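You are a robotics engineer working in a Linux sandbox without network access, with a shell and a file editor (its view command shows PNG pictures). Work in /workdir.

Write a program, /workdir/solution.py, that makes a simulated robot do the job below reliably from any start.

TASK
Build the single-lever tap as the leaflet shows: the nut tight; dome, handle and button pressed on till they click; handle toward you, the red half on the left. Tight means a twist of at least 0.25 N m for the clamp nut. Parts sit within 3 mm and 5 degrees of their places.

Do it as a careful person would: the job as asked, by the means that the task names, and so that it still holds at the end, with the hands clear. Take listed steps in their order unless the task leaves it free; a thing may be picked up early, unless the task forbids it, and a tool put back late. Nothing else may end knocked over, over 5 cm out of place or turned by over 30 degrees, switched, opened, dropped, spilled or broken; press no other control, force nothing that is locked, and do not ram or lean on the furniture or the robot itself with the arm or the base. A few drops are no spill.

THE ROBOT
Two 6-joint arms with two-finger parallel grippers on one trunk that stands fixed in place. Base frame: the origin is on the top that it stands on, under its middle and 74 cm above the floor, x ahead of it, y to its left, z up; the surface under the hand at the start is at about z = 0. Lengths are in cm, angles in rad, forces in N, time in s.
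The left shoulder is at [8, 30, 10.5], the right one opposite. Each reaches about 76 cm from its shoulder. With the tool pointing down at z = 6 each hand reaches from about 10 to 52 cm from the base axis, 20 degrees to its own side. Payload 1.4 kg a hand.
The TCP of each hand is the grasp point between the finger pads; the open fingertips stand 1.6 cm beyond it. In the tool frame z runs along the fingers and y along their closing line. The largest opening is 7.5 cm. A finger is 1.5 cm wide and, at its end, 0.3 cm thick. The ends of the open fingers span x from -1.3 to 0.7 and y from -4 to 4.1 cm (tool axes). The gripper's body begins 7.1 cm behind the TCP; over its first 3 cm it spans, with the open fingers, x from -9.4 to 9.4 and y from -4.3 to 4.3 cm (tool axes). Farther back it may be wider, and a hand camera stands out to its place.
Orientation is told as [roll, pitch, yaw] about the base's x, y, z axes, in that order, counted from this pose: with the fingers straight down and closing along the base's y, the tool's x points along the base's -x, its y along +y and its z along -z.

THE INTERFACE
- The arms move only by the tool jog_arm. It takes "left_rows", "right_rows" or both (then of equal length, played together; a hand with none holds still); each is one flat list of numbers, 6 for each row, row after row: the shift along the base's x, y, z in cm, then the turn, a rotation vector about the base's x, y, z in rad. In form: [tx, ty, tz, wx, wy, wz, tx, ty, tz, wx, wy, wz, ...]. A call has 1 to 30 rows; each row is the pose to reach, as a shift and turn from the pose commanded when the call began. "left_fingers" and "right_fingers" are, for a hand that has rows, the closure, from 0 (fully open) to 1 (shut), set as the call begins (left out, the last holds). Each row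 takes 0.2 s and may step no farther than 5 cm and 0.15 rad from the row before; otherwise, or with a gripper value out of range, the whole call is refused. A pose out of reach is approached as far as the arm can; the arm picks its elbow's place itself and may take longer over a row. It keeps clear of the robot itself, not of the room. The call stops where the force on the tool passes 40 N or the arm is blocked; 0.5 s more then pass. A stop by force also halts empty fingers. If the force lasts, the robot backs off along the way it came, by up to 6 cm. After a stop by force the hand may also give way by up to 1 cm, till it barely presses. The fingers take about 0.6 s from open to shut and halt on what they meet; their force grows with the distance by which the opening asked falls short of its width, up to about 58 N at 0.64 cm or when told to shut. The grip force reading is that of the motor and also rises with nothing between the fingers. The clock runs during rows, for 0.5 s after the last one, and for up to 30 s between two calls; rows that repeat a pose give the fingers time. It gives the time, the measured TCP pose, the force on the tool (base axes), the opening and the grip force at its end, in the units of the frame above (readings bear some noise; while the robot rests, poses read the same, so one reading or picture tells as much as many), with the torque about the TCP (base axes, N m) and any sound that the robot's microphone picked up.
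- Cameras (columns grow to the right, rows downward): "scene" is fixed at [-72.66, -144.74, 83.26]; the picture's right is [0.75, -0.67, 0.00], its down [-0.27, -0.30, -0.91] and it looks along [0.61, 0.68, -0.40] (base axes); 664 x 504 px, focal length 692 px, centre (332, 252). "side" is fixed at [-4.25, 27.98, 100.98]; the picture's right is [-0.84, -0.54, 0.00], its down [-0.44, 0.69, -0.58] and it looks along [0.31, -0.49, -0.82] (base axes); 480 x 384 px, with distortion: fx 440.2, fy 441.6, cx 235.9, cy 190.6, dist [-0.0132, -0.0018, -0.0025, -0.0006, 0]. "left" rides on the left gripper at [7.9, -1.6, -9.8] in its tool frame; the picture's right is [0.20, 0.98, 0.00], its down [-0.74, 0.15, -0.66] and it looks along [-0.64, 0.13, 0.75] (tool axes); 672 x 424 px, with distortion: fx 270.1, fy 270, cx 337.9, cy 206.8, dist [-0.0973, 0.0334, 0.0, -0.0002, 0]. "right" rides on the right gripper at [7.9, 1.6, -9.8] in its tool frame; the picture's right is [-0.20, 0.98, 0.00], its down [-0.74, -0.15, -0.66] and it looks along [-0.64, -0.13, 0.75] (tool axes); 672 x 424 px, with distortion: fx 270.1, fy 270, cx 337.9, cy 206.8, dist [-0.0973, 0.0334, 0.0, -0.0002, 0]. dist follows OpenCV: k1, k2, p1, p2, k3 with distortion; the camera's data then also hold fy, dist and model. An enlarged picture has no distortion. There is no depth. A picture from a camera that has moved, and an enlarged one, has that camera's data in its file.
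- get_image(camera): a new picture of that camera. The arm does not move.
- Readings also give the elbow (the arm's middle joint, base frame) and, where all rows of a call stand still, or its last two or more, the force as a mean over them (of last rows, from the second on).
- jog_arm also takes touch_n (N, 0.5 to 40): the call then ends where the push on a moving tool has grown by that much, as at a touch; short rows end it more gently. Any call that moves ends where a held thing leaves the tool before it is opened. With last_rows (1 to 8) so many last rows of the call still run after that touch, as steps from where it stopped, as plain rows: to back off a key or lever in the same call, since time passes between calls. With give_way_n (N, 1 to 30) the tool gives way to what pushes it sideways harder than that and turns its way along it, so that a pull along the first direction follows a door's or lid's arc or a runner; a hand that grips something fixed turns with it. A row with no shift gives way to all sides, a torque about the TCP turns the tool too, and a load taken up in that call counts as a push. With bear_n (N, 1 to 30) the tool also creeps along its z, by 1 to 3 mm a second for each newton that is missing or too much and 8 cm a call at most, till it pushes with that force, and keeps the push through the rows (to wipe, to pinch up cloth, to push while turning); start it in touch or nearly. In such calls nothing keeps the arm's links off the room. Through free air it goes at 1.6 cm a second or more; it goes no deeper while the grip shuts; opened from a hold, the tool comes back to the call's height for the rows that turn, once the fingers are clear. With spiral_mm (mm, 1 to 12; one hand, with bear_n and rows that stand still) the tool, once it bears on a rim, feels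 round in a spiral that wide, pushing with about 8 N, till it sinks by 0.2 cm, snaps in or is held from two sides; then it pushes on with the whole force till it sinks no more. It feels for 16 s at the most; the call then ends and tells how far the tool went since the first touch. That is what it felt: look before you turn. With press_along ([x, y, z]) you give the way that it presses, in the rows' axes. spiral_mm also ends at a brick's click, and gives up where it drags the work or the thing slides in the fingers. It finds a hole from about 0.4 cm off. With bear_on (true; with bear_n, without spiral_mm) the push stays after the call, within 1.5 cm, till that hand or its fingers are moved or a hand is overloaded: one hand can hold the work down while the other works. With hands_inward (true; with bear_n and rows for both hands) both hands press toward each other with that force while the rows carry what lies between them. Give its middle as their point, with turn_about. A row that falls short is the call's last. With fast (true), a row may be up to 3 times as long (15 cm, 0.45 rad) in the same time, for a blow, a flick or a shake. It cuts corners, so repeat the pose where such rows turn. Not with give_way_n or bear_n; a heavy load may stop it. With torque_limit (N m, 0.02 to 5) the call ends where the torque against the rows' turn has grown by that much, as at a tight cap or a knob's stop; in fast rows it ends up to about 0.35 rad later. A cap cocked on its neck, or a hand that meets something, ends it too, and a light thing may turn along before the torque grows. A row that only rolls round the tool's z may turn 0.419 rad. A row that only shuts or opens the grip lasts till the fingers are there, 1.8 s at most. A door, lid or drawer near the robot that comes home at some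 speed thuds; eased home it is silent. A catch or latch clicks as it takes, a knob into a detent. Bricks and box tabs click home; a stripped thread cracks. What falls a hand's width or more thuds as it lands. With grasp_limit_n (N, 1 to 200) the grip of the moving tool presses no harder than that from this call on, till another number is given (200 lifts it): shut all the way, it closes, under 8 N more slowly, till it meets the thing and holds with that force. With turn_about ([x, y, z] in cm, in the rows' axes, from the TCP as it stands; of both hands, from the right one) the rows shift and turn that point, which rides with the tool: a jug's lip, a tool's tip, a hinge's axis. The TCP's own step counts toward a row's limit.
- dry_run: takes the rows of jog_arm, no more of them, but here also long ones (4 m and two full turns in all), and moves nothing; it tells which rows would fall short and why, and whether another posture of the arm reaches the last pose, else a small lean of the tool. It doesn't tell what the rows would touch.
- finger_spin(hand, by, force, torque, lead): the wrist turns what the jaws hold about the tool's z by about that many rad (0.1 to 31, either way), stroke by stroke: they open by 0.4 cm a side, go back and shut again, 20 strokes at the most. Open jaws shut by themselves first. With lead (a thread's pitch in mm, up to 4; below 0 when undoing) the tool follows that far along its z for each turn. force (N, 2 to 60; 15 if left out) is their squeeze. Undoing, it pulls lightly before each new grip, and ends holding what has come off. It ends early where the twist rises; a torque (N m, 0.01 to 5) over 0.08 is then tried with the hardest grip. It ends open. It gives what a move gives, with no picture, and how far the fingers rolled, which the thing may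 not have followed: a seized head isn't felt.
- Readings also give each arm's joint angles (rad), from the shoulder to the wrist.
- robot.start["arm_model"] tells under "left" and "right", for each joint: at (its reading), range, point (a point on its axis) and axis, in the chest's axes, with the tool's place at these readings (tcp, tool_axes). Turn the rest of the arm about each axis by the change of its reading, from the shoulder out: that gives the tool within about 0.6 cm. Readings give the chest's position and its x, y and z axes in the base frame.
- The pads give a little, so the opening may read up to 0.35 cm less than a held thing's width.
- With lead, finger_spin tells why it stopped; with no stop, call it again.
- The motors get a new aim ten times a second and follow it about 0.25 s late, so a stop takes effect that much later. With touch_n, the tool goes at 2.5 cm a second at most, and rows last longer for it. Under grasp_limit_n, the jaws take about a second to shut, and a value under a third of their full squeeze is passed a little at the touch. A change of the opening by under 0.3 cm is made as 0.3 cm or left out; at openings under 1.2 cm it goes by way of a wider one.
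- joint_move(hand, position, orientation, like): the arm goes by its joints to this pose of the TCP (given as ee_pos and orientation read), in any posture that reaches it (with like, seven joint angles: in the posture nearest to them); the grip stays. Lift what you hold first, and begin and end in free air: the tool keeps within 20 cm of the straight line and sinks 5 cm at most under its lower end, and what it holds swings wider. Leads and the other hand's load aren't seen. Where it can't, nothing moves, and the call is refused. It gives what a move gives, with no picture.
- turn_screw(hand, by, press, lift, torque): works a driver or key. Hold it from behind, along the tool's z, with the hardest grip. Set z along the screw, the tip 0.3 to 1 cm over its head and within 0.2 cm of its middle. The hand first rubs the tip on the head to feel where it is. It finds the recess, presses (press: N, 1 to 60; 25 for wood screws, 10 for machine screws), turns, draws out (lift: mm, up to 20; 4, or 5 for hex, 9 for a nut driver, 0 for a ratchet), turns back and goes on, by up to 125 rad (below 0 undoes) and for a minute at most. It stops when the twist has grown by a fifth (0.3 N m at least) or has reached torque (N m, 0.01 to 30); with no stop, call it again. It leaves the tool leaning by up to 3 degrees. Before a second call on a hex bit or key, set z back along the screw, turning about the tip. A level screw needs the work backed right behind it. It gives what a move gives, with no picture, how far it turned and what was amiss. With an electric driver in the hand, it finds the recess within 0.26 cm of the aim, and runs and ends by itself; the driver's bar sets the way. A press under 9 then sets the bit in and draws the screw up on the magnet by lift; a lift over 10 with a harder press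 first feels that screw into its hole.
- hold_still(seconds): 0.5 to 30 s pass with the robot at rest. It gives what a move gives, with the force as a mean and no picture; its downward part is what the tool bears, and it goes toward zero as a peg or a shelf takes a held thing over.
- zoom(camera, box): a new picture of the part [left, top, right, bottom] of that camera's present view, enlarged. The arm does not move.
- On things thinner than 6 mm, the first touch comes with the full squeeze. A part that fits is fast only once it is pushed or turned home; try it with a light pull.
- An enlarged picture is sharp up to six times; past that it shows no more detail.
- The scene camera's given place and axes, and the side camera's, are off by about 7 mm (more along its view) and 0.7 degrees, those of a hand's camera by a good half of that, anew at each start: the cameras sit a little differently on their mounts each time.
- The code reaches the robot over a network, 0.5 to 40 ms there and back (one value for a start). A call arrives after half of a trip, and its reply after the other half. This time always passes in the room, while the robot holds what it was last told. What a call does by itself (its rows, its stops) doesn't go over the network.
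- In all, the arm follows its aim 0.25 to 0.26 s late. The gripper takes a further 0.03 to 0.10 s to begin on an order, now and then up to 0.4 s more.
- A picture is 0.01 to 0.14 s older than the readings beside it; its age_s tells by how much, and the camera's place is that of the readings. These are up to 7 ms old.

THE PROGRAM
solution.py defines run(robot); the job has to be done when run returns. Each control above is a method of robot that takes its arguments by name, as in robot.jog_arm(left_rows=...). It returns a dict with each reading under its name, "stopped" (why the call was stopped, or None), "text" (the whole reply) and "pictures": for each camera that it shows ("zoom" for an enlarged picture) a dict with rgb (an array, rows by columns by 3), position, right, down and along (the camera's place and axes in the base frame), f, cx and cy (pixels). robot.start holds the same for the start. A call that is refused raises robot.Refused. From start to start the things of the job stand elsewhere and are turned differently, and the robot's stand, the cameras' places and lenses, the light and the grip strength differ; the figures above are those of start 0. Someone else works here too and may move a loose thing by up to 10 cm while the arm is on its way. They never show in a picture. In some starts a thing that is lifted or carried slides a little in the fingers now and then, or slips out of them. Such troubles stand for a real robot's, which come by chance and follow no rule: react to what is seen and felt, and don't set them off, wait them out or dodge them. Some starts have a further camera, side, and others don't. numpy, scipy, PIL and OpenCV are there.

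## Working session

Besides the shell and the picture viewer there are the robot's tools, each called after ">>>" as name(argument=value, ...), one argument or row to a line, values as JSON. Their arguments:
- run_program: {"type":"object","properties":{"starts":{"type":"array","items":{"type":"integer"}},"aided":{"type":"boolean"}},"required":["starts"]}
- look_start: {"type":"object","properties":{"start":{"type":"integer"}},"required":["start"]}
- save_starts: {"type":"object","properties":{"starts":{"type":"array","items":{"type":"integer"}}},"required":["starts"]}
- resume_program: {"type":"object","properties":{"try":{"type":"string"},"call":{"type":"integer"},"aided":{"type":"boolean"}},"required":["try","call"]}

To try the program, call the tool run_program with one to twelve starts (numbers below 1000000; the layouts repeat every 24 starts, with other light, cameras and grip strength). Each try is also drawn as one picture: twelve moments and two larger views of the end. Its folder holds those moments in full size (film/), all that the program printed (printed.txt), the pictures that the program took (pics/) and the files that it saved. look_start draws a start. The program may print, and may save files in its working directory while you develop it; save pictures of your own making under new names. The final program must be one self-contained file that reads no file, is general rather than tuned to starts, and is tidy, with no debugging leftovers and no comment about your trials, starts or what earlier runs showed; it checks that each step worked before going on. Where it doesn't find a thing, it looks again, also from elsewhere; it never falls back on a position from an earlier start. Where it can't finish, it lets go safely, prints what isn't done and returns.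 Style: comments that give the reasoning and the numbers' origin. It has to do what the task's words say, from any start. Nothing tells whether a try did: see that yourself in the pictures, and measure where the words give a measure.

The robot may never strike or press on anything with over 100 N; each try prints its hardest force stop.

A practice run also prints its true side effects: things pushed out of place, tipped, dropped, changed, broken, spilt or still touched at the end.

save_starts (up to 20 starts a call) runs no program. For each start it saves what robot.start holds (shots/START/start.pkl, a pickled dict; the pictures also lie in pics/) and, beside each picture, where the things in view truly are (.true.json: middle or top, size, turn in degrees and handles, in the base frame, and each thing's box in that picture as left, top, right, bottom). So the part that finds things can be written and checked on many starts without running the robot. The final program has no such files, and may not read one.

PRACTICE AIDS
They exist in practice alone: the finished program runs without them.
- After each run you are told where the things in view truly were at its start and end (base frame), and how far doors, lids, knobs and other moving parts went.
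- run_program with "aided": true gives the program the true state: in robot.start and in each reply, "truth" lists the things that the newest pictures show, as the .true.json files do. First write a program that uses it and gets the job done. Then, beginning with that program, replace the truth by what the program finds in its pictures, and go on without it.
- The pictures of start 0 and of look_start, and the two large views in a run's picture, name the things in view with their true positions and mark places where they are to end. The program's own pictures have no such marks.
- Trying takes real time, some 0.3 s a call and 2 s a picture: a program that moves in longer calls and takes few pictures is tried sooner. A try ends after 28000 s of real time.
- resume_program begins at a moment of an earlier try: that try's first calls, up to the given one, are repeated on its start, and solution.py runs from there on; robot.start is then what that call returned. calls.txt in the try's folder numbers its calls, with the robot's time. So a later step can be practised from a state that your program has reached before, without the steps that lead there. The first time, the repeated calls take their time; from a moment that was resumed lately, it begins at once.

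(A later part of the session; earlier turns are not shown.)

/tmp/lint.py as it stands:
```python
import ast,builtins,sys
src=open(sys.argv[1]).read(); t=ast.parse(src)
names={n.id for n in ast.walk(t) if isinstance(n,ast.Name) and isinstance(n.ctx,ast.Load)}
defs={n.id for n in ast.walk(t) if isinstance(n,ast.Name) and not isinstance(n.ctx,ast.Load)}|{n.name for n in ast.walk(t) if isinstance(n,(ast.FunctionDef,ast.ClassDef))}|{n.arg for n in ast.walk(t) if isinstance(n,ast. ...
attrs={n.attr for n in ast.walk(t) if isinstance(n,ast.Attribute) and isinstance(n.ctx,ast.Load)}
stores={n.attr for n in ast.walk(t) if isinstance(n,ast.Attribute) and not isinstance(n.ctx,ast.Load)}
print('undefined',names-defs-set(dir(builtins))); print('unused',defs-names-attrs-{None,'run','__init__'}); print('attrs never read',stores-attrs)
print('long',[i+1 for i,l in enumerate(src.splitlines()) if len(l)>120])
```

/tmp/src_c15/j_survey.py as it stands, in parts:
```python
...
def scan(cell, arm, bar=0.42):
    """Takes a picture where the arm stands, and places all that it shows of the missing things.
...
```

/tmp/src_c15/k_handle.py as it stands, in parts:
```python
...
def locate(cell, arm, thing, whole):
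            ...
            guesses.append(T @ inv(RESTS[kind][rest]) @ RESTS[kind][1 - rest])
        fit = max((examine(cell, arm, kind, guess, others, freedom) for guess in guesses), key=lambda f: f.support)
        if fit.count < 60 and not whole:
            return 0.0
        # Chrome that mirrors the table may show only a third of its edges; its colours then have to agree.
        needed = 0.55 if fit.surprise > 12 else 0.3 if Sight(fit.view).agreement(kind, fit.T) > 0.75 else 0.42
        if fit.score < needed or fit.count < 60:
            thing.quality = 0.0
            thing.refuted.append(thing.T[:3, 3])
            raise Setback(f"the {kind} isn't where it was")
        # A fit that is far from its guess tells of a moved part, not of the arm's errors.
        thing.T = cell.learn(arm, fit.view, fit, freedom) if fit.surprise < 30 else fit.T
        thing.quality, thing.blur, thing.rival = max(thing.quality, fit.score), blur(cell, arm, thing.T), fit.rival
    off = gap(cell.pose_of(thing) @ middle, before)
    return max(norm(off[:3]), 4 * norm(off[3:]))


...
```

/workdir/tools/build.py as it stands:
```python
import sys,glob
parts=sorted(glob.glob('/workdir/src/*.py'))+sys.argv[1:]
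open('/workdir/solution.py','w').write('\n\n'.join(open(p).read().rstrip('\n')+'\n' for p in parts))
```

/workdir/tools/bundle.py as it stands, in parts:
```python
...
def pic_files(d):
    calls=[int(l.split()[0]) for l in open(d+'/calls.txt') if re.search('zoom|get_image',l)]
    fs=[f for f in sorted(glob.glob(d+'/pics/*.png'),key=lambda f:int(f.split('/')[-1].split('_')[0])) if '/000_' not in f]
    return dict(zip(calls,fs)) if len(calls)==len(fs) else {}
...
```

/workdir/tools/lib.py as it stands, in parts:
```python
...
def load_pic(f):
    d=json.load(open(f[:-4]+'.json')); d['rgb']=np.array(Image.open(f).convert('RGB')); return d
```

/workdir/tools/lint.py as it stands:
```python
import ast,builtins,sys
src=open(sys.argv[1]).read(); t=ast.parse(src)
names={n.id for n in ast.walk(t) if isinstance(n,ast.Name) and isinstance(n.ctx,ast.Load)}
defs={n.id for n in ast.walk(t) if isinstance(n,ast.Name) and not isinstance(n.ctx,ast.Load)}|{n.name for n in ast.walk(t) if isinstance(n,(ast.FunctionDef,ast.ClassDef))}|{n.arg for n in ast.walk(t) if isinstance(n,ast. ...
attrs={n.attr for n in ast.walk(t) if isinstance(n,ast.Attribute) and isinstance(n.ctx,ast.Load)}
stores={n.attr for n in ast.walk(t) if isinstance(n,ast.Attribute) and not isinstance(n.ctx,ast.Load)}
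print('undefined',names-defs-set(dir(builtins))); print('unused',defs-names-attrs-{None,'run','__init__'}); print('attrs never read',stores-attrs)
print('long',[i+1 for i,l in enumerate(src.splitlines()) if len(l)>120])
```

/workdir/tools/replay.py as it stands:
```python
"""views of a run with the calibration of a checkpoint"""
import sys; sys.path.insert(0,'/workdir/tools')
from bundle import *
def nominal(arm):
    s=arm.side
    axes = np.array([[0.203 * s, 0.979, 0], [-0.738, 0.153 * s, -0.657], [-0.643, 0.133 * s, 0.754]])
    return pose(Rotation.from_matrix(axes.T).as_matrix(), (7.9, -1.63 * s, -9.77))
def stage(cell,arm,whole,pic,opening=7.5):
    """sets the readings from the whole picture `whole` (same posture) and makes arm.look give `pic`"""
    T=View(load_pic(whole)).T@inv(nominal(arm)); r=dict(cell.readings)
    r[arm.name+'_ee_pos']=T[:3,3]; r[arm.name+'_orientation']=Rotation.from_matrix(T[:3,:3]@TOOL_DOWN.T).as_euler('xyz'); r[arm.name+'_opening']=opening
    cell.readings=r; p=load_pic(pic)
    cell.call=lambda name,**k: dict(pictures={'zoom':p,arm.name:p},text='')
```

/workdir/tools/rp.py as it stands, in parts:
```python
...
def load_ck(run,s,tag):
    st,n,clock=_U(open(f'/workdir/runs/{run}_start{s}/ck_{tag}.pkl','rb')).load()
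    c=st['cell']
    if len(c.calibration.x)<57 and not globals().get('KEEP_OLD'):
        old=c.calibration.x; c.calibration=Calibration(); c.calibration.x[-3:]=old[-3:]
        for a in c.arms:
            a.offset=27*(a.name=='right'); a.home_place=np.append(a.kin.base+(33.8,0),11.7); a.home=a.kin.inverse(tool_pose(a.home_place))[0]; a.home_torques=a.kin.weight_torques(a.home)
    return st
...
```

View /tmp/m.png

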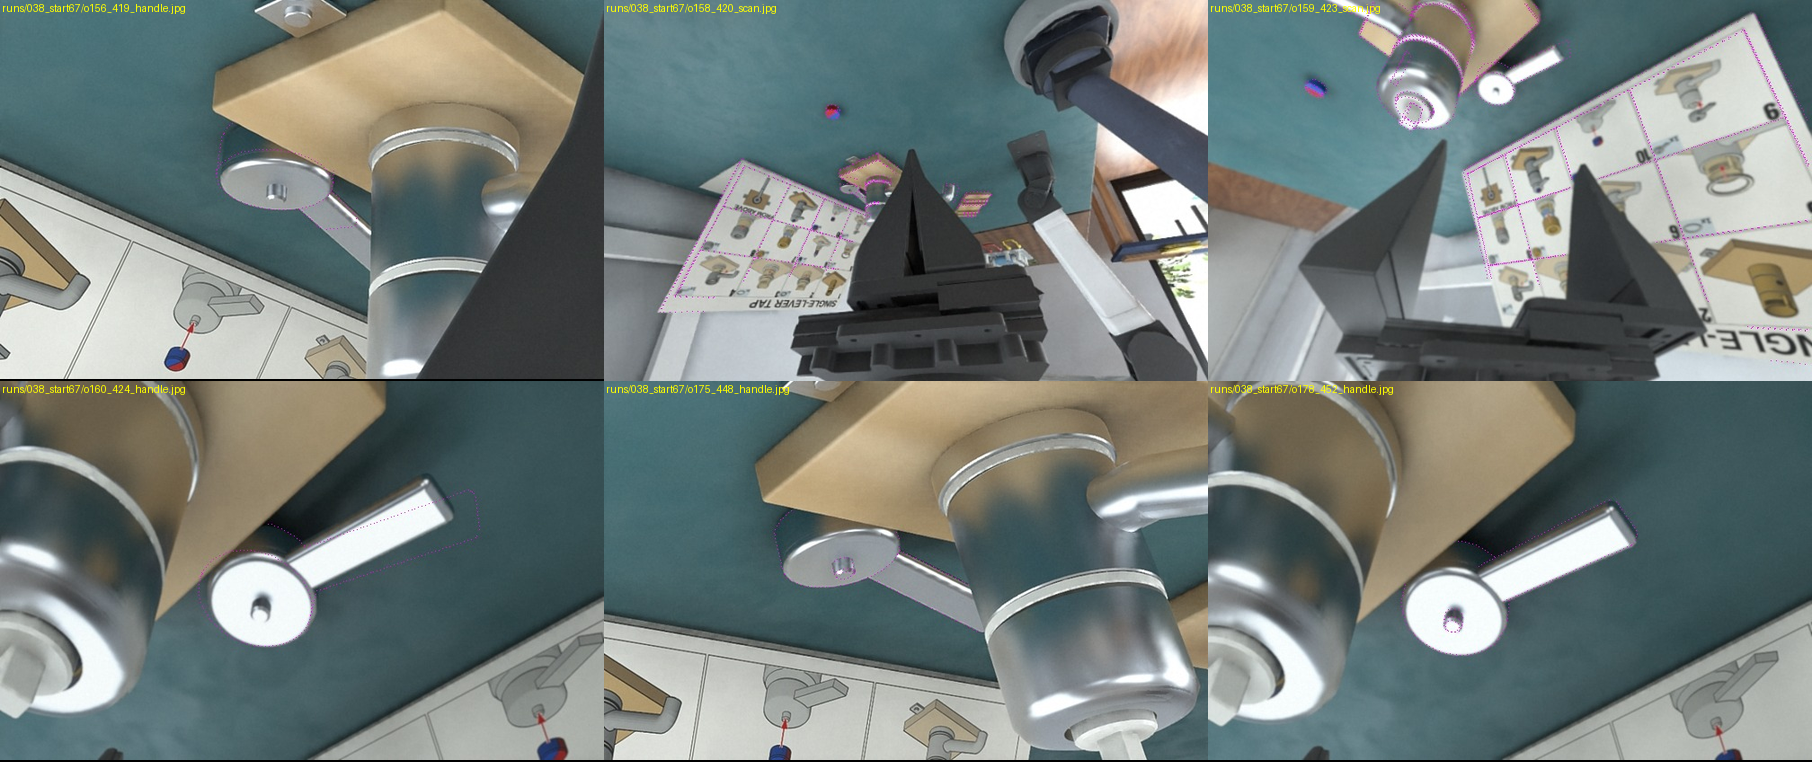

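```bash
cd /workdir; python - <<'E'
import sys; sys.path.insert(0,'tools'); from ed import *
sub('src/k_handle.py',"""            thing.refuted.append(thing.T[:3, 3])
""","""            thing.refuted.append(thing.T[:3, 3])
            # If it merely lies another way up or a little aside, it shows best from here.
            scan(cell, arm)
""")
E
cat > /tmp/c67.py <<'E'
import sys; sys.path.insert(0,'/workdir/tools')
from replay import *
d='runs/038_start67'; pf=pic_files(d)
import re
print([l for l in open(d+'/out.txt') if 'CHECKPOINT' in l][-4:])
cell=load_ck('038',67,'p8')['cell']
for a in cell.arms: a.gains=np.ones(3,np.float32)
arm=cell.arms[0]; th=[t for t in cell.things if t.kind=='handle'][0]; th.quality=0
stage(cell,arm,pf[423],pf[423],7.5); whole=cell.call
z=load_pic(pf[424]); w=load_pic(pf[423])
cell.call=lambda name,**k: dict(pictures={'zoom':z,arm.name:w},text='')
scan(cell,arm); print(th.quality,th.T)
E
python /tmp/c67.py; sed -n 41,136p runs/038_start76/out.txt | grep -v "steady\|TRUE\|offers\|  fit " | cut -c1-170
```

```text
['[404 714s] CHECKPOINT p8 call 404\n', '[406 717s] CHECKPOINT p9 call 406\n', '[498 933s] CHECKPOINT p10 call 498\n', '[528 996s] CHECKPOINT p11 call 528\n']
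0.7301049716546816 [[ 0.039 -0.999  0.    44.764]
 [ 0.999  0.039  0.    13.273]
 [ 0.     0.     1.     0.   ]
 [ 0.     0.     0.     1.   ]]
[31 26s] ===== advance base ring
[31 26s] UNDER SPOUT base ring
[31 26s] plan spout left cost 8.6 VIA lean 1.47 open 3.9 at [32.36 34.95] target 
[33 37s] view spout left [35.53 32.49 14.1 ] lean 0.10
[35 37s] SCAN left [-0.08  0.16  1.58  1.29  1.58  0.03] missing ['base ring', 'nut', 'handle'] o26
[36 37s] located spout off 0.92 [31.74 34.76  2.74]
[36 37s] plan spout left cost 6.9 VIA lean 1.23 open 3.9 at [31.74 34.76] target 
[36 37s] GRIP spout left cost 6.9 VIA lean 1.23 open 3.9 at [31.74 34.76] target 
[39 48s] located spout off 0.15 [31.71 34.69  2.69]
[42 56s] gripped True 2.03 59.6 [-0.33  0.47  1.68  1.    1.03 -0.42] [ 0.01 -0.05  0.04  0.15 -0.06 -0.03]
[45 62s] PUT_DOWN spout
[45 62s] place [19.33 51.48  1.07] tilt 0.40 yaw -1.08 tool lean 0.89
[53 86s] LET_GO spout [19.71 51.94  0.93]
[57 92s] plan base ring left cost 1.1 final lean 0.36 open 7.5 at [41.06 35.35] target [ 0.    0.    1.8  -2.88]
[58 97s] view base ring left [36.28 34.6  14.59] lean 0.36
[61 97s] SCAN left [-0.17 -0.05  1.79  1.02  1.55  0.02] missing ['nut', 'handle'] o33
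[62 97s] located base ring off 0.02 [41.07 35.32 -0.  ]
[62 97s] plan base ring left cost 1.1 final lean 0.36 open 7.5 at [41.07 35.32] target [ 0.    0.    1.8  -2.88]
[62 97s] GRIP base ring left cost 1.1 final lean 0.36 open 7.5 at [41.07 35.32] target [ 0.    0.    1.8  -2.88]
[65 104s] located base ring off 0.02 [41.05 35.32  0.  ]
[69 114s] gripped True 5.51 59.9 [-0.14  0.21  2.03  0.53  1.62  0.12] [ 0.01  0.   -0.06 -0.13  0.17 -0.04]
[71 118s] APPROACH base ring
[76 124s]   see z 11.72 [ 0.03  0.02 -0.14  0.27  0.19] F [0.4, 1.0, -1.4] M [-0.02, 0.02, -0.03] op 5.51
[76 124s] done approach True
[76 124s] SLIDE_ON base ring 10.3
[78 127s]   see z 10.74 [ 0.08 -0.02 -0.06 -0.31 -0.21] F [1.0, -1.3, -0.2] M [0.05, 0.0, -0.03] op 5.51
[80 130s]   see z 10.65 [-0.09  0.02  0.07  0.04  0.  ] F [0.7, -1.0, 0.0] M [0.01, 0.04, 0.01] op 5.51
[82 133s]   see z 10.70 [ 0.01 -0.    0.07  0.03  0.02] F [-0.1, -0.5, -1.4] M [-0.02, -0.01, -0.04] op 5.51
[83 136s]   play to 10.20 F 4 turn 0.00: z 9.55 [-0.02  0.11  0.27  1.05  0.07] F [0.1, -0.1, 0.2] M [0.05, 0.0, 0.0] op 5.51
[84 138s]   play to 8.05 F 0 turn 0.00: z 8.30 [-0.01 -0.01 -0.23 -0.28  0.18] F [-1.0, 0.2, -0.6] M [-0.02, -0.04, 0.0] op 5.51
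[85 140s]   play to 6.80 F 0 turn 0.00: z 7.00 [ 0.01  0.04 -0.1  -0.43 -0.04] F [-0.4, 0.4, -0.4] M [0.02, 0.02, 0.0] op 5.51
[86 142s]   play to 5.50 F 0 turn 0.00: z 5.71 [ 0.02  0.04 -0.1  -0.01  0.09] F [0.0, -0.4, -0.7] M [0.01, 0.0, 0.04] op 5.51
[87 144s]   play to 4.21 F 0 turn 0.00: z 4.27 [ 0.02  0.07 -0.04 -0.21  0.08] F [-0.1, 0.3, -0.2] M [0.02, 0.0, 0.01] op 5.51
[88 146s]   play to 3.00 F 0 turn 0.00: z 3.19 [ 0.02  0.1  -0.01 -0.09  0.13] F [-1.0, -0.7, -0.6] M [0.0, -0.02, 0.03] op 5.51
[89 148s]   play to 3.00 F 0 turn 0.00: z 3.19 [ 0.05  0.07 -0.09 -0.19  0.06] F [1.6, -1.3, 0.2] M [0.02, 0.09, 0.03] op 5.51
[89 148s] done slide_on True
[89 148s] LET_GO base ring [36.48 19.54  3.19]
[92 155s] view base ring left [31.21 21.21  8.53] lean 0.61
[93 155s] inspected base ring True [  -0.03    0.01    1.8    -0.52   -0.3  -166.52]
[93 155s] RESULT advance base ring True whim 0.0 cpu 33
[93 155s] CHECKPOINT p2 call 93
[93 155s] CAL [36.45 19.48  2.35] [ 0.01  0.18  0.05  1.42 -0.64 -0.96] [0. 0. 0. 0. 0. 0.]
```

```bash
cd /workdir; cat resume.txt 2>/dev/null; rm -f resume.txt; python tools/build.py exp/dev.py exp/full.py; cat src/*.py > /tmp/all.py; python tools/lint.py /tmp/all.py; cat exp/full.py
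```

```text
runs/034_start17/ck_p1.pkl
undefined set()
unused {'_'}
attrs never read set()
long []
def wrap_method(cls,name,after):
    f=getattr(cls,name)
    def g(self,*a,**k):
        r=f(self,*a,**k); after(r,self,*a,**k); return r
    setattr(cls,name,g)
def announced(name,text):
    f=globals()[name]
    def g(*a,**k):
        say(name.upper(),text(*a,**k)); return f(*a,**k)
    globals()[name]=g
TRUE_NAME={v:k for k,v in KINDS.items()}
def truth(kind): show_truth(TRUE_NAME[kind])
def plan_text(p):
    return '%s %s cost %.1f %s lean %.2f open %.1f at %s target %s'%(p.thing.kind,p.arm.name,p.cost,'VIA' if p.target is None else 'final',tilt_of(-p.grasp),p.opening,p.thing.T[:2,3],'' if p.target is None else np.r_[p.target[:3,3],yaw_of(p.target)])
logged('best_plan',lambda r,*a: say('plan',plan_text(r)))
announced('grip',lambda cell,plan: plan_text(plan))
logged('grip',lambda r,cell,plan: say('gripped',r,plan.arm.opening,plan.arm.reading('grasp_force'),plan.arm.read_angles(),g6(gap(inv(plan.arm.in_hand),plan.grasp)) if r else ''))
logged('locate',lambda r,cell,arm,thing,whole: (say('located',thing.kind,'off %.2f'%r,cell.pose_of(thing)[:3,3]),truth(thing.kind)))
logged('inspect',lambda r,cell,arm,thing,*a: (say('inspected',thing.kind,r,g6(gap(cell.stack[thing],np.eye(4)))),truth(thing.kind)))
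logged('examine',lambda f,cell,arm,kind,*a: 'locate' in (sys._getframe(2).f_code.co_name,sys._getframe(3).f_code.co_name) and keep(f.view,shape_of(kind),f,kind,'LOCATE'))
logged('look_in_hand',lambda r,cell,arm: truth(arm.held.kind))
announced('put_down',lambda cell,arm: arm.held.kind)
logged('choose_place',lambda r,cell,arm: say('place',r[:3,3],'tilt %.2f yaw %.2f'%(tilt_of(r),yaw_of(r)),'tool lean %.2f'%tilt_of(-r@inv(arm.in_hand))))
announced('let_go',lambda cell,arm,on_tap=None: '%s %s'%(arm.held.kind,(arm.true_pose()@arm.in_hand)[:3,3]))
announced('swivel',lambda cell,step,yaw: '%s %.2f'%(step.kind,yaw))
logged('under_spout',lambda r,cell,thing: r and say('UNDER SPOUT',thing.kind))
announced('survey',lambda cell,wanted,tries: [t.kind for t in wanted][:2])
logged('go_to_view',lambda r,cell,arm,thing,*a: say('view',thing.kind,arm.name,arm.true_pose()[:3,3],'lean %.2f'%tilt_of(-arm.true_pose())))
wrap_method(Arm,'steady',lambda r,self,*a: say('  steady',g6(r)))
def fstate(self):
    return 'z %.2f %s F %s M %s op %.2f'%(self.height,g6(gap(self.arm.held_pose,self.goal(self.height)))[[0,1,3,4,5]],self.arm.reading('ft_force'),self.arm.reading('wrist_torque'),self.arm.opening)
wrap_method(Fitting,'see',lambda r,self,*a,**k: say('  see',fstate(self)))
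wrap_method(Fitting,'play',lambda r,self,h,f=0,t=0,**k: say('  play to %.2f F %.0f turn %.2f:'%(np.ravel(h)[-1],np.ravel(f)[-1],np.ravel(t)[-1]),fstate(self)))
for _n in ('approach','slide_on','press','tighten','swivel'):
    def _w(n):
        f=getattr(Fitting,n)
        def g(self,*a):
            say(n.upper(),self.step.kind,*a); f(self,*a); say('done',n,self.step.secured); truth(self.step.kind)
        setattr(Fitting,n,g)
    _w(_n)
_init=Setback.__init__
def _sb(self,*a): _init(self,*a); say('SETBACK',*a)
Setback.__init__=_sb
_persist=persist; _S['p']=0; _S['skip']=0
def persist(cell,step,action):
    _S['p']+=1
    if _S['p']<_S['skip']: return True
    checkpoint('p%d'%_S['p'],dict(cell=cell,p=_S['p']))
    say('CAL',cell.calibration.x[-3:],cell.calibration.x[:6]*100,cell.calibration.x[27:33]*100)
    say('=====',action.__name__,step.kind); r=_persist(cell,step,action); say('RESULT',action.__name__,step.kind,r,'whim',step.whim,'cpu %.0f'%time.process_time()); return r
_run=run
def run(robot):
    global Cell,wake_up,survey
    st=resumed(robot)
    if st:
        cell=_S['cell']=st['cell']; cell.readings=robot.start; _S['skip']=st['p']; real=survey
        cell.disturbed=True
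        for s in cell.steps: s.__dict__.setdefault('whim',0.0)
        for t in cell.things:
            t.__dict__.setdefault('tumbled',False)
            if t.kind in open('/workdir/forget.txt').read().split(','): t.quality,t.tumbled,t.blur,t.T=0.0,True,5.0,flat_pose(t.T[0,3]+3,t.T[1,3]-2)
        def first(*a):
            global survey
            survey=real
        wake_up=lambda cell: None; survey=first
        undone=build(cell); withdraw(cell); print(undone)
    else: _run(robot)
    say('END')
def snap(arm,tag,radius=16):
    cell=arm.cell; ims=[]
    for cam in ('scene','side'):
        p=cell.robot.start['pictures'].get(cam) if cam in cell.robot.start['pictures'] else None
        if p is None: continue
        C=np.array([p['right'],p['down'],p['along']])@(arm.true_pose()[:3,3]+4*UP-p['position'])
        ims.append(cell.call('zoom',camera=cam,box=zoom_box(p,C,radius))['pictures']['zoom']['rgb'])
    ims.append(cell.call('get_image',camera=arm.name)['pictures'][arm.name]['rgb'])
    _S['k']+=1; cv2.imwrite('o%03d_%03d_snap%s.jpg'%(_S['k'],_S['n'],tag),np.hstack([cv2.resize(i,(i.shape[1]*424//i.shape[0],424)) for i in ims])[...,::-1])
    say('SNAP',tag,'o%d'%_S['k'],arm.read_angles(),'F',arm.reading('ft_force'),'M',arm.reading('wrist_torque'))
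wrap_method(Arm,'steady',lambda r,self,T,*a: r[2]>.45 and self.held is None and self.true_pose()[2,3]<4 and snap(self,'blocked'))

_steady=Arm.steady
def _weigh(self,T,speed=4.0):
    r=_steady(self,T,speed)
    if self.held is not None:
        with open('weigh.txt','a') as f: print(json.dumps(dict(n=_S['n'],kind=self.held.kind,arm=self.name,load=self.load,aim=self.aim.tolist(),read=self.read_angles().tolist(),sent=self.kin.inverse(self.sent)[0].tolist(),in_hand=self.in_hand.tolist(),F=self.reading('ft_force'),M=self.reading('wrist_torque'))),file=f)
    return r
Arm.steady=_weigh
```

>>> run_program(
  starts=[64,70,71,1023,1016,1017,1026,1027,1029,1015,1011,1012],
  aided=true,
)

```text
start 64: the program ran to its end; ended at 992 s after 528 calls; force stops 0; side effects: none; picture: runs/041_start64/film.png
truly, at the start (base frame, cm): base ring middle [25.8, -9.5, 0.6], turned 8.0 degrees; glide ring middle [14.7, 18.2, 1.8], turned 33.0 degrees; tap spout middle [42.4, 39.0, 2.8], turned -88.0 degrees; glide ring middle [19.5, 10.6, 1.8], turned 33.0 degrees; tap cartridge middle [55.3, -33.8, 3.0], turned 113.0 degrees; clamp nut middle [28.2, -18.2, 1.3], turned 127.0 degrees; dome cover middle [24.5, -33.0, 1.8], turned -174.0 degrees; tap handle middle [42.0, -24.3, 1.7], turned 95.0 degrees; red and blue button middle [24.0, -40.0, 0.5], turned 69.0 degrees; peg board middle [40.6, 30.4, 2.9], turned -88.0 degrees; ribbed board middle [17.1, 14.4, 0.8], turned -57.0 degrees; single-lever tap leaflet middle [59.1, 4.5, 13.3], turned -97.0 degrees
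truly, at the end (base frame, cm): base ring middle [37.0, -5.5, 2.3], turned 22.0 degrees; glide ring middle [37.1, -5.5, 8.4], turned -60.0 degrees; tap spout middle [29.4, -5.5, 7.7], turned -90.0 degrees; glide ring middle [37.1, -5.5, 3.1], turned 1.0 degrees; tap cartridge middle [36.8, -5.6, 11.0], turned -90.0 degrees; clamp nut middle [37.0, -5.5, 10.5], turned 123.0 degrees; dome cover middle [37.0, -5.5, 10.4], turned -78.0 degrees; tap handle middle [33.8, -5.5, 14.4], turned -90.0 degrees; red and blue button middle [37.0, -5.6, 15.2], turned -91.0 degrees; ribbed board middle [17.1, 14.4, 0.8], turned -57.0 degrees; peg board middle [40.6, 30.4, 2.9], turned -88.0 degrees
base ring: the base ring isn't where it was
handle: stopped in row 7 (right hand): the held thing left the tool; the commanded pose is now the measured one
The tap is built.

start 70: the program ran to its end; ended at 926 s after 505 calls; force stops 0; side effects: none; picture: runs/041_start70/film.png
truly, at the start (base frame, cm): base ring middle [45.0, 33.3, 0.6], turned 26.0 degrees; glide ring middle [39.0, 45.8, 1.8], turned -62.0 degrees; tap spout middle [65.1, 39.2, 3.2], turned -145.0 degrees; glide ring middle [31.0, 41.6, 1.8], turned -62.0 degrees; tap cartridge middle [7.2, -11.0, 3.0], turned 104.0 degrees; clamp nut middle [19.3, 23.2, 1.3], turned 143.0 degrees; dome cover middle [17.4, 10.0, 1.8], turned 166.0 degrees; tap handle middle [29.1, 10.8, 1.7], turned -138.0 degrees; red and blue button middle [12.1, -8.6, 0.5], turned -133.0 degrees; ribbed board middle [35.0, 43.7, 0.8], turned -152.0 degrees; peg board middle [62.9, 45.3, 2.9], turned -153.0 degrees; single-lever tap leaflet middle [50.5, 1.5, 13.3], turned -130.0 degrees
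truly, at the end (base frame, cm): base ring middle [32.9, 23.0, 2.3], turned 8.0 degrees; glide ring middle [32.9, 23.0, 8.4], turned -53.0 degrees; tap spout middle [27.5, 28.4, 7.7], turned -135.0 degrees; glide ring middle [32.9, 22.9, 3.1], turned -37.0 degrees; tap cartridge middle [32.7, 23.1, 11.0], turned -135.0 degrees; clamp nut middle [32.9, 23.0, 10.5], turned 81.0 degrees; dome cover middle [32.9, 23.0, 10.4], turned -159.0 degrees; tap handle middle [30.6, 25.3, 14.4], turned -136.0 degrees; red and blue button middle [32.8, 23.0, 15.2], turned -136.0 degrees; ribbed board middle [35.0, 43.7, 0.8], turned -152.0 degrees; single-lever tap leaflet middle [50.5, 1.5, 13.3], turned -130.0 degrees
The tap is built.

start 71: the program ran to its end; ended at 863 s after 484 calls; force stops 0; side effects: none; picture: runs/041_start71/film.png
truly, at the start (base frame, cm): base ring middle [27.2, -9.1, 0.6], turned 55.0 degrees; glide ring middle [18.7, 26.1, 1.8], turned 37.0 degrees; tap spout middle [43.3, 27.3, 3.3], turned 6.0 degrees; tap cartridge middle [38.8, -27.1, 3.0], turned -70.0 degrees; clamp nut middle [46.2, -21.9, 1.3], turned 71.0 degrees; dome cover middle [29.7, -22.5, 1.8], turned 137.0 degrees; tap handle middle [51.5, -36.9, 1.7], turned -3.0 degrees; red and blue button middle [51.8, -15.3, 0.5], turned 8.0 degrees; peg board middle [46.1, 20.9, 2.9], turned -92.0 degrees; ribbed board middle [21.4, 22.6, 0.8], turned -53.0 degrees; single-lever tap leaflet middle [65.6, -4.0, 13.3], turned -87.0 degrees
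truly, at the end (base frame, cm): base ring middle [37.0, -5.5, 2.3], turned 38.0 degrees; glide ring middle [36.9, -5.5, 8.4], turned -20.0 degrees; tap spout middle [29.4, -5.5, 7.7], turned -90.0 degrees; glide ring middle [37.0, -5.5, 3.1], turned 8.0 degrees; tap cartridge middle [36.8, -5.5, 11.0], turned -90.0 degrees; clamp nut middle [37.0, -5.5, 10.5], turned 45.0 degrees; dome cover middle [37.0, -5.5, 10.4], turned 151.0 degrees; tap handle middle [33.8, -5.6, 14.4], turned -90.0 degrees; red and blue button middle [37.0, -5.5, 15.2], turned -90.0 degrees; ribbed board middle [21.5, 22.5, 0.8], turned -53.0 degrees
The tap is built.

start 1023: the program ran to its end; ended at 1008 s after 527 calls; force stops 0; side effects: none; picture: runs/041_start1023/film.png
truly, at the start (base frame, cm): base ring middle [29.9, -1.9, 0.6], turned 94.0 degrees; glide ring middle [15.5, 13.4, 1.8], turned 12.0 degrees; tap spout middle [46.7, 30.6, 2.5], turned 93.0 degrees; glide ring middle [17.3, 4.6, 1.8], turned 12.0 degrees; tap cartridge middle [26.0, -22.3, 3.0], turned -49.0 degrees; clamp nut middle [51.4, -16.3, 1.3], turned 8.0 degrees; dome cover middle [34.6, -27.2, 1.8], turned -119.0 degrees; tap handle middle [16.1, -38.5, 1.7], turned -23.0 degrees; red and blue button middle [19.0, -55.3, 0.5], turned -176.0 degrees; peg board middle [41.3, 19.8, 2.9], turned -98.0 degrees; single-lever tap leaflet middle [66.2, -18.7, 13.3], turned -91.0 degrees; ribbed board middle [16.4, 9.0, 0.8], turned -78.0 degrees
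truly, at the end (base frame, cm): base ring middle [37.0, -15.5, 2.3], turned 113.0 degrees; glide ring middle [37.1, -15.5, 3.1], turned 15.0 degrees; tap spout middle [29.4, -15.4, 7.7], turned -91.0 degrees; glide ring middle [36.9, -15.5, 8.3], turned -31.0 degrees; tap cartridge middle [36.8, -15.5, 11.0], turned -92.0 degrees; clamp nut middle [37.0, -15.5, 10.5], turned -5.0 degrees; dome cover middle [37.0, -15.5, 10.4], turned -143.0 degrees; tap handle middle [33.8, -15.5, 14.4], turned -90.0 degrees; red and blue button middle [36.9, -15.5, 15.2], turned -90.0 degrees; ribbed board middle [16.4, 9.0, 0.8], turned -78.0 degrees; peg board middle [41.3, 19.8, 2.9], turned -98.0 degrees
base ring: the fingers didn't shut on the base ring
The tap is built.

start 1016: the program ran to its end; ended at 880 s after 484 calls; force stops 0; side effects: none; picture: runs/041_start1016/film.png
truly, at the start (base frame, cm): base ring middle [52.1, 20.3, 0.6], turned 135.0 degrees; glide ring middle [38.5, 51.0, 1.8], turned -16.0 degrees; tap spout middle [65.6, 30.3, 2.6], turned -61.0 degrees; glide ring middle [36.0, 42.4, 1.8], turned -16.0 degrees; tap cartridge middle [25.8, 5.4, 3.0], turned 69.0 degrees; clamp nut middle [43.3, 14.4, 1.3], turned 148.0 degrees; dome cover middle [15.8, 13.6, 1.8], turned 6.0 degrees; tap handle middle [38.5, 30.3, 1.7], turned -41.0 degrees; red and blue button middle [18.1, -7.2, 0.5], turned -168.0 degrees; ribbed board middle [37.3, 46.7, 0.8], turned -106.0 degrees; peg board middle [65.7, 34.7, 2.9], turned -128.0 degrees; single-lever tap leaflet middle [54.0, -1.5, 13.3], turned -136.0 degrees
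truly, at the end (base frame, cm): base ring middle [36.4, 19.5, 2.3], turned 149.0 degrees; glide ring middle [36.4, 19.4, 8.4], turned -57.0 degrees; tap spout middle [31.0, 24.8, 7.7], turned -134.0 degrees; glide ring middle [36.4, 19.4, 3.1], turned -44.0 degrees; tap cartridge middle [36.2, 19.6, 11.0], turned -136.0 degrees; clamp nut middle [36.4, 19.4, 10.5], turned -178.0 degrees; dome cover middle [36.4, 19.4, 10.4], turned 7.0 degrees; tap handle middle [34.1, 21.7, 14.4], turned -135.0 degrees; red and blue button middle [36.3, 19.5, 15.2], turned -135.0 degrees; ribbed board middle [37.3, 46.7, 0.8], turned -106.0 degrees; single-lever tap leaflet middle [54.0, -1.5, 13.3], turned -136.0 degrees
The tap is built.

start 1017: the program ran to its end; ended at 944 s after 528 calls; force stops 0; side effects: none; picture: runs/041_start1017/film.png
truly, at the start (base frame, cm): base ring middle [46.7, 13.2, 0.6], turned -161.0 degrees; glide ring middle [41.0, 53.4, 1.8], turned -12.0 degrees; tap spout middle [55.7, 31.9, 5.8], turned 152.0 degrees; glide ring middle [39.0, 44.6, 1.8], turned -12.0 degrees; tap cartridge middle [22.3, 28.7, 3.0], turned 20.0 degrees; clamp nut middle [22.6, -4.4, 1.3], turned -67.0 degrees; dome cover middle [35.4, -0.6, 1.8], turned 173.0 degrees; tap handle middle [27.7, 8.6, 1.7], turned 68.0 degrees; red and blue button middle [41.0, 7.1, 0.5], turned -89.0 degrees; ribbed board middle [40.0, 49.0, 0.8], turned -102.0 degrees; single-lever tap leaflet middle [60.5, 1.7, 13.3], turned -135.0 degrees; peg board middle [55.2, 30.9, 2.9], turned -118.0 degrees
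truly, at the end (base frame, cm): base ring middle [36.4, 19.5, 2.3], turned 158.0 degrees; glide ring middle [36.4, 19.5, 8.4], turned -54.0 degrees; tap spout middle [31.0, 24.8, 7.7], turned -135.0 degrees; glide ring middle [36.4, 19.4, 3.1], turned -68.0 degrees; tap cartridge middle [36.3, 19.6, 11.0], turned -136.0 degrees; clamp nut middle [36.4, 19.4, 10.5], turned -35.0 degrees; dome cover middle [36.4, 19.4, 10.4], turned -151.0 degrees; tap handle middle [34.2, 21.7, 14.4], turned -135.0 degrees; red and blue button middle [36.4, 19.4, 15.2], turned -136.0 degrees; ribbed board middle [40.0, 49.0, 0.8], turned -102.0 degrees
The tap is built.

start 1026: the program ran to its end; ended at 971 s after 549 calls; force stops 0; side effects: none; picture: runs/041_start1026/film.png
truly, at the start (base frame, cm): base ring middle [43.5, -16.3, 0.6], turned -155.0 degrees; glide ring middle [71.4, 8.9, 1.8], turned -81.0 degrees; tap spout middle [42.8, 5.3, 2.6], turned -66.0 degrees; glide ring middle [62.6, 7.5, 1.8], turned -81.0 degrees; tap cartridge middle [29.5, -5.0, 3.0], turned -20.0 degrees; clamp nut middle [33.9, -17.8, 1.3], turned 102.0 degrees; dome cover middle [23.7, 5.5, 1.8], turned -140.0 degrees; tap handle middle [22.9, -18.3, 1.7], turned 158.0 degrees; red and blue button middle [18.2, 16.0, 0.5], turned -83.0 degrees; single-lever tap leaflet middle [46.1, -36.1, 13.3], turned 180.0 degrees; ribbed board middle [67.0, 8.2, 0.8], turned -171.0 degrees; peg board middle [74.5, -14.0, 2.9], turned -180.0 degrees
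truly, at the end (base frame, cm): base ring middle [44.5, -7.0, 2.3], turned -68.0 degrees; glide ring middle [44.5, -6.9, 8.3], turned -103.0 degrees; tap spout middle [44.5, 0.6, 7.7], turned -180.0 degrees; glide ring middle [44.5, -7.0, 3.1], turned -98.0 degrees; tap cartridge middle [44.5, -6.8, 11.0], turned -179.0 degrees; clamp nut middle [44.5, -7.0, 10.5], turned 91.0 degrees; dome cover middle [44.5, -7.0, 10.4], turned -179.0 degrees; tap handle middle [44.5, -3.9, 14.4], turned -180.0 degrees; red and blue button middle [44.5, -7.0, 15.2], turned -180.0 degrees; single-lever tap leaflet middle [46.1, -36.1, 13.3], turned 180.0 degrees
The tap is built.

start 1027: the program ran to its end; ended at 922 s after 484 calls; force stops 0; side effects: none; picture: runs/041_start1027/film.png
truly, at the start (base frame, cm): base ring middle [26.4, 27.2, 0.6], turned 165.0 degrees; glide ring middle [28.7, 49.3, 1.8], turned -35.0 degrees; tap spout middle [17.9, 12.3, 2.6], turned -52.0 degrees; glide ring middle [23.5, 41.9, 1.8], turned -35.0 degrees; tap cartridge middle [20.5, -2.5, 3.0], turned 179.0 degrees; clamp nut middle [44.8, -5.6, 1.3], turned -108.0 degrees; dome cover middle [56.0, -16.6, 1.8], turned -126.0 degrees; tap handle middle [44.9, 16.4, 1.7], turned 177.0 degrees; red and blue button middle [29.9, -5.5, 0.5], turned 91.0 degrees; peg board middle [44.0, 44.5, 2.9], turned -90.0 degrees; ribbed board middle [26.1, 45.6, 0.8], turned -125.0 degrees; single-lever tap leaflet middle [64.0, 14.2, 13.3], turned -91.0 degrees
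truly, at the end (base frame, cm): base ring middle [37.0, 14.5, 2.3], turned 120.0 degrees; glide ring middle [37.0, 14.5, 8.4], turned -38.0 degrees; tap spout middle [29.4, 14.5, 7.7], turned -90.0 degrees; glide ring middle [37.0, 14.5, 3.1], turned -53.0 degrees; tap cartridge middle [36.8, 14.5, 11.0], turned -90.0 degrees; clamp nut middle [37.0, 14.5, 10.5], turned -125.0 degrees; dome cover middle [37.0, 14.5, 10.4], turned -100.0 degrees; tap handle middle [33.8, 14.5, 14.4], turned -90.0 degrees; red and blue button middle [36.9, 14.5, 15.2], turned -90.0 degrees; ribbed board middle [26.1, 45.6, 0.8], turned -125.0 degrees; peg board middle [44.0, 44.5, 2.9], turned -90.0 degrees
The tap is built.

start 1029: the program ran to its end; ended at 1098 s after 562 calls; force stops 0; side effects: none; picture: runs/041_start1029/film.png
truly, at the start (base frame, cm): base ring middle [25.0, 11.7, 0.6], turned 87.0 degrees; glide ring middle [21.7, 36.4, 1.8], turned -9.0 degrees; tap spout middle [46.6, 7.9, 2.6], turned -18.0 degrees; glide ring middle [20.2, 27.5, 1.8], turned -9.0 degrees; tap cartridge middle [28.0, 19.2, 3.0], turned -83.0 degrees; clamp nut middle [54.8, -26.0, 1.3], turned 172.0 degrees; dome cover middle [41.3, -20.5, 1.8], turned 167.0 degrees; tap handle middle [52.3, 27.2, 1.7], turned -179.0 degrees; red and blue button middle [22.4, 18.6, 0.5], turned -16.0 degrees; peg board middle [44.0, 44.5, 2.9], turned -90.0 degrees; ribbed board middle [21.0, 32.0, 0.8], turned -99.0 degrees; single-lever tap leaflet middle [65.9, 14.5, 13.3], turned -90.0 degrees
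truly, at the end (base frame, cm): base ring middle [37.0, 14.4, 2.3], turned 77.0 degrees; glide ring middle [37.1, 14.5, 3.1], turned -17.0 degrees; tap spout middle [29.4, 14.4, 7.7], turned -89.0 degrees; glide ring middle [37.0, 14.5, 8.4], turned -139.0 degrees; tap cartridge middle [36.8, 14.5, 11.0], turned -91.0 degrees; clamp nut middle [37.0, 14.5, 10.5], turned -115.0 degrees; dome cover middle [37.0, 14.5, 10.4], turned -119.0 degrees; tap handle middle [33.9, 14.6, 14.4], turned -91.0 degrees; red and blue button middle [37.0, 14.5, 15.2], turned -90.0 degrees; ribbed board middle [21.0, 32.0, 0.8], turned -99.0 degrees; peg board middle [44.0, 44.5, 2.9], turned -90.0 degrees
base ring: stopped in row 5 (left hand): the held thing left the tool; the commanded pose is now the measured one
handle: stopped in row 5 (left hand): the held thing left the tool; the commanded pose is now the measured one
handle: the handle isn't where it was
handle: the handle isn't where it was
The tap is built.

start 1015: the program ran to its end; ended at 948 s after 550 calls; force stops 0; side effects: none; picture: runs/041_start1015/film.png
truly, at the start (base frame, cm): base ring middle [2.3, -15.7, 0.6], turned -159.0 degrees; glide ring middle [11.8, -3.2, 1.8], turned 53.0 degrees; tap spout middle [23.8, -27.0, 2.6], turned -112.0 degrees; glide ring middle [19.1, -8.6, 1.8], turned 53.0 degrees; tap cartridge middle [50.5, -28.1, 3.0], turned -65.0 degrees; clamp nut middle [39.9, -43.7, 1.3], turned -60.0 degrees; dome cover middle [66.8, -51.8, 1.8], turned -165.0 degrees; tap handle middle [46.2, -58.3, 1.7], turned -59.0 degrees; red and blue button middle [42.0, -32.4, 0.5], turned 75.0 degrees; single-lever tap leaflet middle [55.9, -10.9, 13.3],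 turned -39.0 degrees; peg board middle [20.8, 6.0, 2.9], turned -45.0 degrees; ribbed board middle [15.5, -5.9, 0.8], turned -37.0 degrees
truly, at the end (base frame, cm): base ring middle [37.1, -20.2, 2.3], turned -142.0 degrees; glide ring middle [37.1, -20.1, 8.3], turned 127.0 degrees; tap spout middle [31.7, -25.5, 7.7], turned -45.0 degrees; glide ring middle [37.1, -20.2, 3.1], turned 7.0 degrees; tap cartridge middle [36.9, -20.3, 11.0], turned -45.0 degrees; clamp nut middle [37.1, -20.2, 10.5], turned -42.0 degrees; dome cover middle [37.1, -20.2, 10.4], turned -140.0 degrees; tap handle middle [34.9, -22.4, 14.4], turned -44.0 degrees; red and blue button middle [37.0, -20.2, 15.2], turned -43.0 degrees; peg board middle [20.8, 6.0, 2.9], turned -45.0 degrees; ribbed board middle [15.5, -5.9, 0.8], turned -37.0 degrees
base ring: the base ring isn't to be found
dome: stopped in row 5 (right hand): the arm was blocked; the commanded pose is now the measured one
handle: the handle isn't where it was
The tap is built.

start 1011: the program ran to its end; ended at 1008 s after 535 calls; force stops 0; side effects: none; picture: runs/041_start1011/film.png
truly, at the start (base frame, cm): base ring middle [34.1, 34.5, 0.6], turned 62.0 degrees; glide ring middle [57.6, 48.4, 1.8], turned -39.0 degrees; tap spout middle [64.4, 37.4, 5.8], turned 142.0 degrees; glide ring middle [52.0, 41.4, 1.8], turned -39.0 degrees; tap cartridge middle [43.8, 15.3, 3.0], turned 77.0 degrees; clamp nut middle [16.3, -5.4, 1.3], turned 47.0 degrees; dome cover middle [26.8, 27.0, 1.8], turned 170.0 degrees; tap handle middle [24.8, 6.1, 1.7], turned -155.0 degrees; red and blue button middle [16.7, 11.0, 0.5], turned -135.0 degrees; ribbed board middle [54.8, 44.9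, 0.8], turned -129.0 degrees; peg board middle [63.7, 36.5, 2.9], turned -128.0 degrees; single-lever tap leaflet middle [52.3, -1.5, 13.3], turned -132.0 degrees
truly, at the end (base frame, cm): base ring middle [36.4, 19.5, 2.3], turned 38.0 degrees; glide ring middle [36.4, 19.5, 8.4], turned -55.0 degrees; tap spout middle [31.0, 24.9, 7.7], turned -135.0 degrees; glide ring middle [36.4, 19.4, 3.1], turned -48.0 degrees; clamp nut middle [36.4, 19.4, 10.5], turned 87.0 degrees; dome cover middle [36.4, 19.4, 10.4], turned -173.0 degrees; tap handle middle [34.2, 21.7, 14.4], turned -136.0 degrees; red and blue button middle [36.4, 19.5, 15.2], turned -135.0 degrees; single-lever tap leaflet middle [52.3, -1.5, 13.3], turned -132.0 degrees
The tap is built.

start 1012: the program ran to its end; ended at 916 s after 496 calls; force stops 0; side effects: none; picture: runs/041_start1012/film.png
truly, at the start (base frame, cm): base ring middle [41.0, 35.4, 0.6], turned -45.0 degrees; glide ring middle [46.5, 56.2, 1.8], turned -31.0 degrees; tap spout middle [40.4, 33.7, 2.3], turned 143.0 degrees; glide ring middle [41.8, 48.4, 1.8], turned -31.0 degrees; tap cartridge middle [49.2, 19.5, 3.0], turned 69.0 degrees; clamp nut middle [19.5, 12.8, 1.3], turned -163.0 degrees; dome cover middle [26.1, -1.1, 1.8], turned 112.0 degrees; tap handle middle [42.1, 10.0, 1.7], turned -43.0 degrees; red and blue button middle [32.2, 10.1, 0.5], turned -65.0 degrees; peg board middle [62.6, 35.7, 2.9], turned -135.0 degrees; ribbed board middle [44.1, 52.3, 0.8], turned -121.0 degrees; single-lever tap leaflet middle [50.9, -5.2, 13.3], turned -136.0 degrees
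truly, at the end (base frame, cm): base ring middle [36.4, 19.4, 2.3], turned -76.0 degrees; glide ring middle [36.4, 19.4, 8.3], turned -60.0 degrees; tap spout middle [31.0, 24.8, 7.7], turned -135.0 degrees; glide ring middle [36.4, 19.4, 3.1], turned -45.0 degrees; tap cartridge middle [36.2, 19.5, 11.0], turned -135.0 degrees; clamp nut middle [36.4, 19.4, 10.5], turned -159.0 degrees; dome cover middle [36.4, 19.4, 10.4], turned 158.0 degrees; tap handle middle [34.2, 21.6, 14.4], turned -135.0 degrees; red and blue button middle [36.4, 19.4, 15.2], turned -135.0 degrees; single-lever tap leaflet middle [50.9, -5.2, 13.3], turned -136.0 degrees; ribbed board middle [44.1, 52.3, 0.8], turned -121.0 degrees
The tap is built.
```

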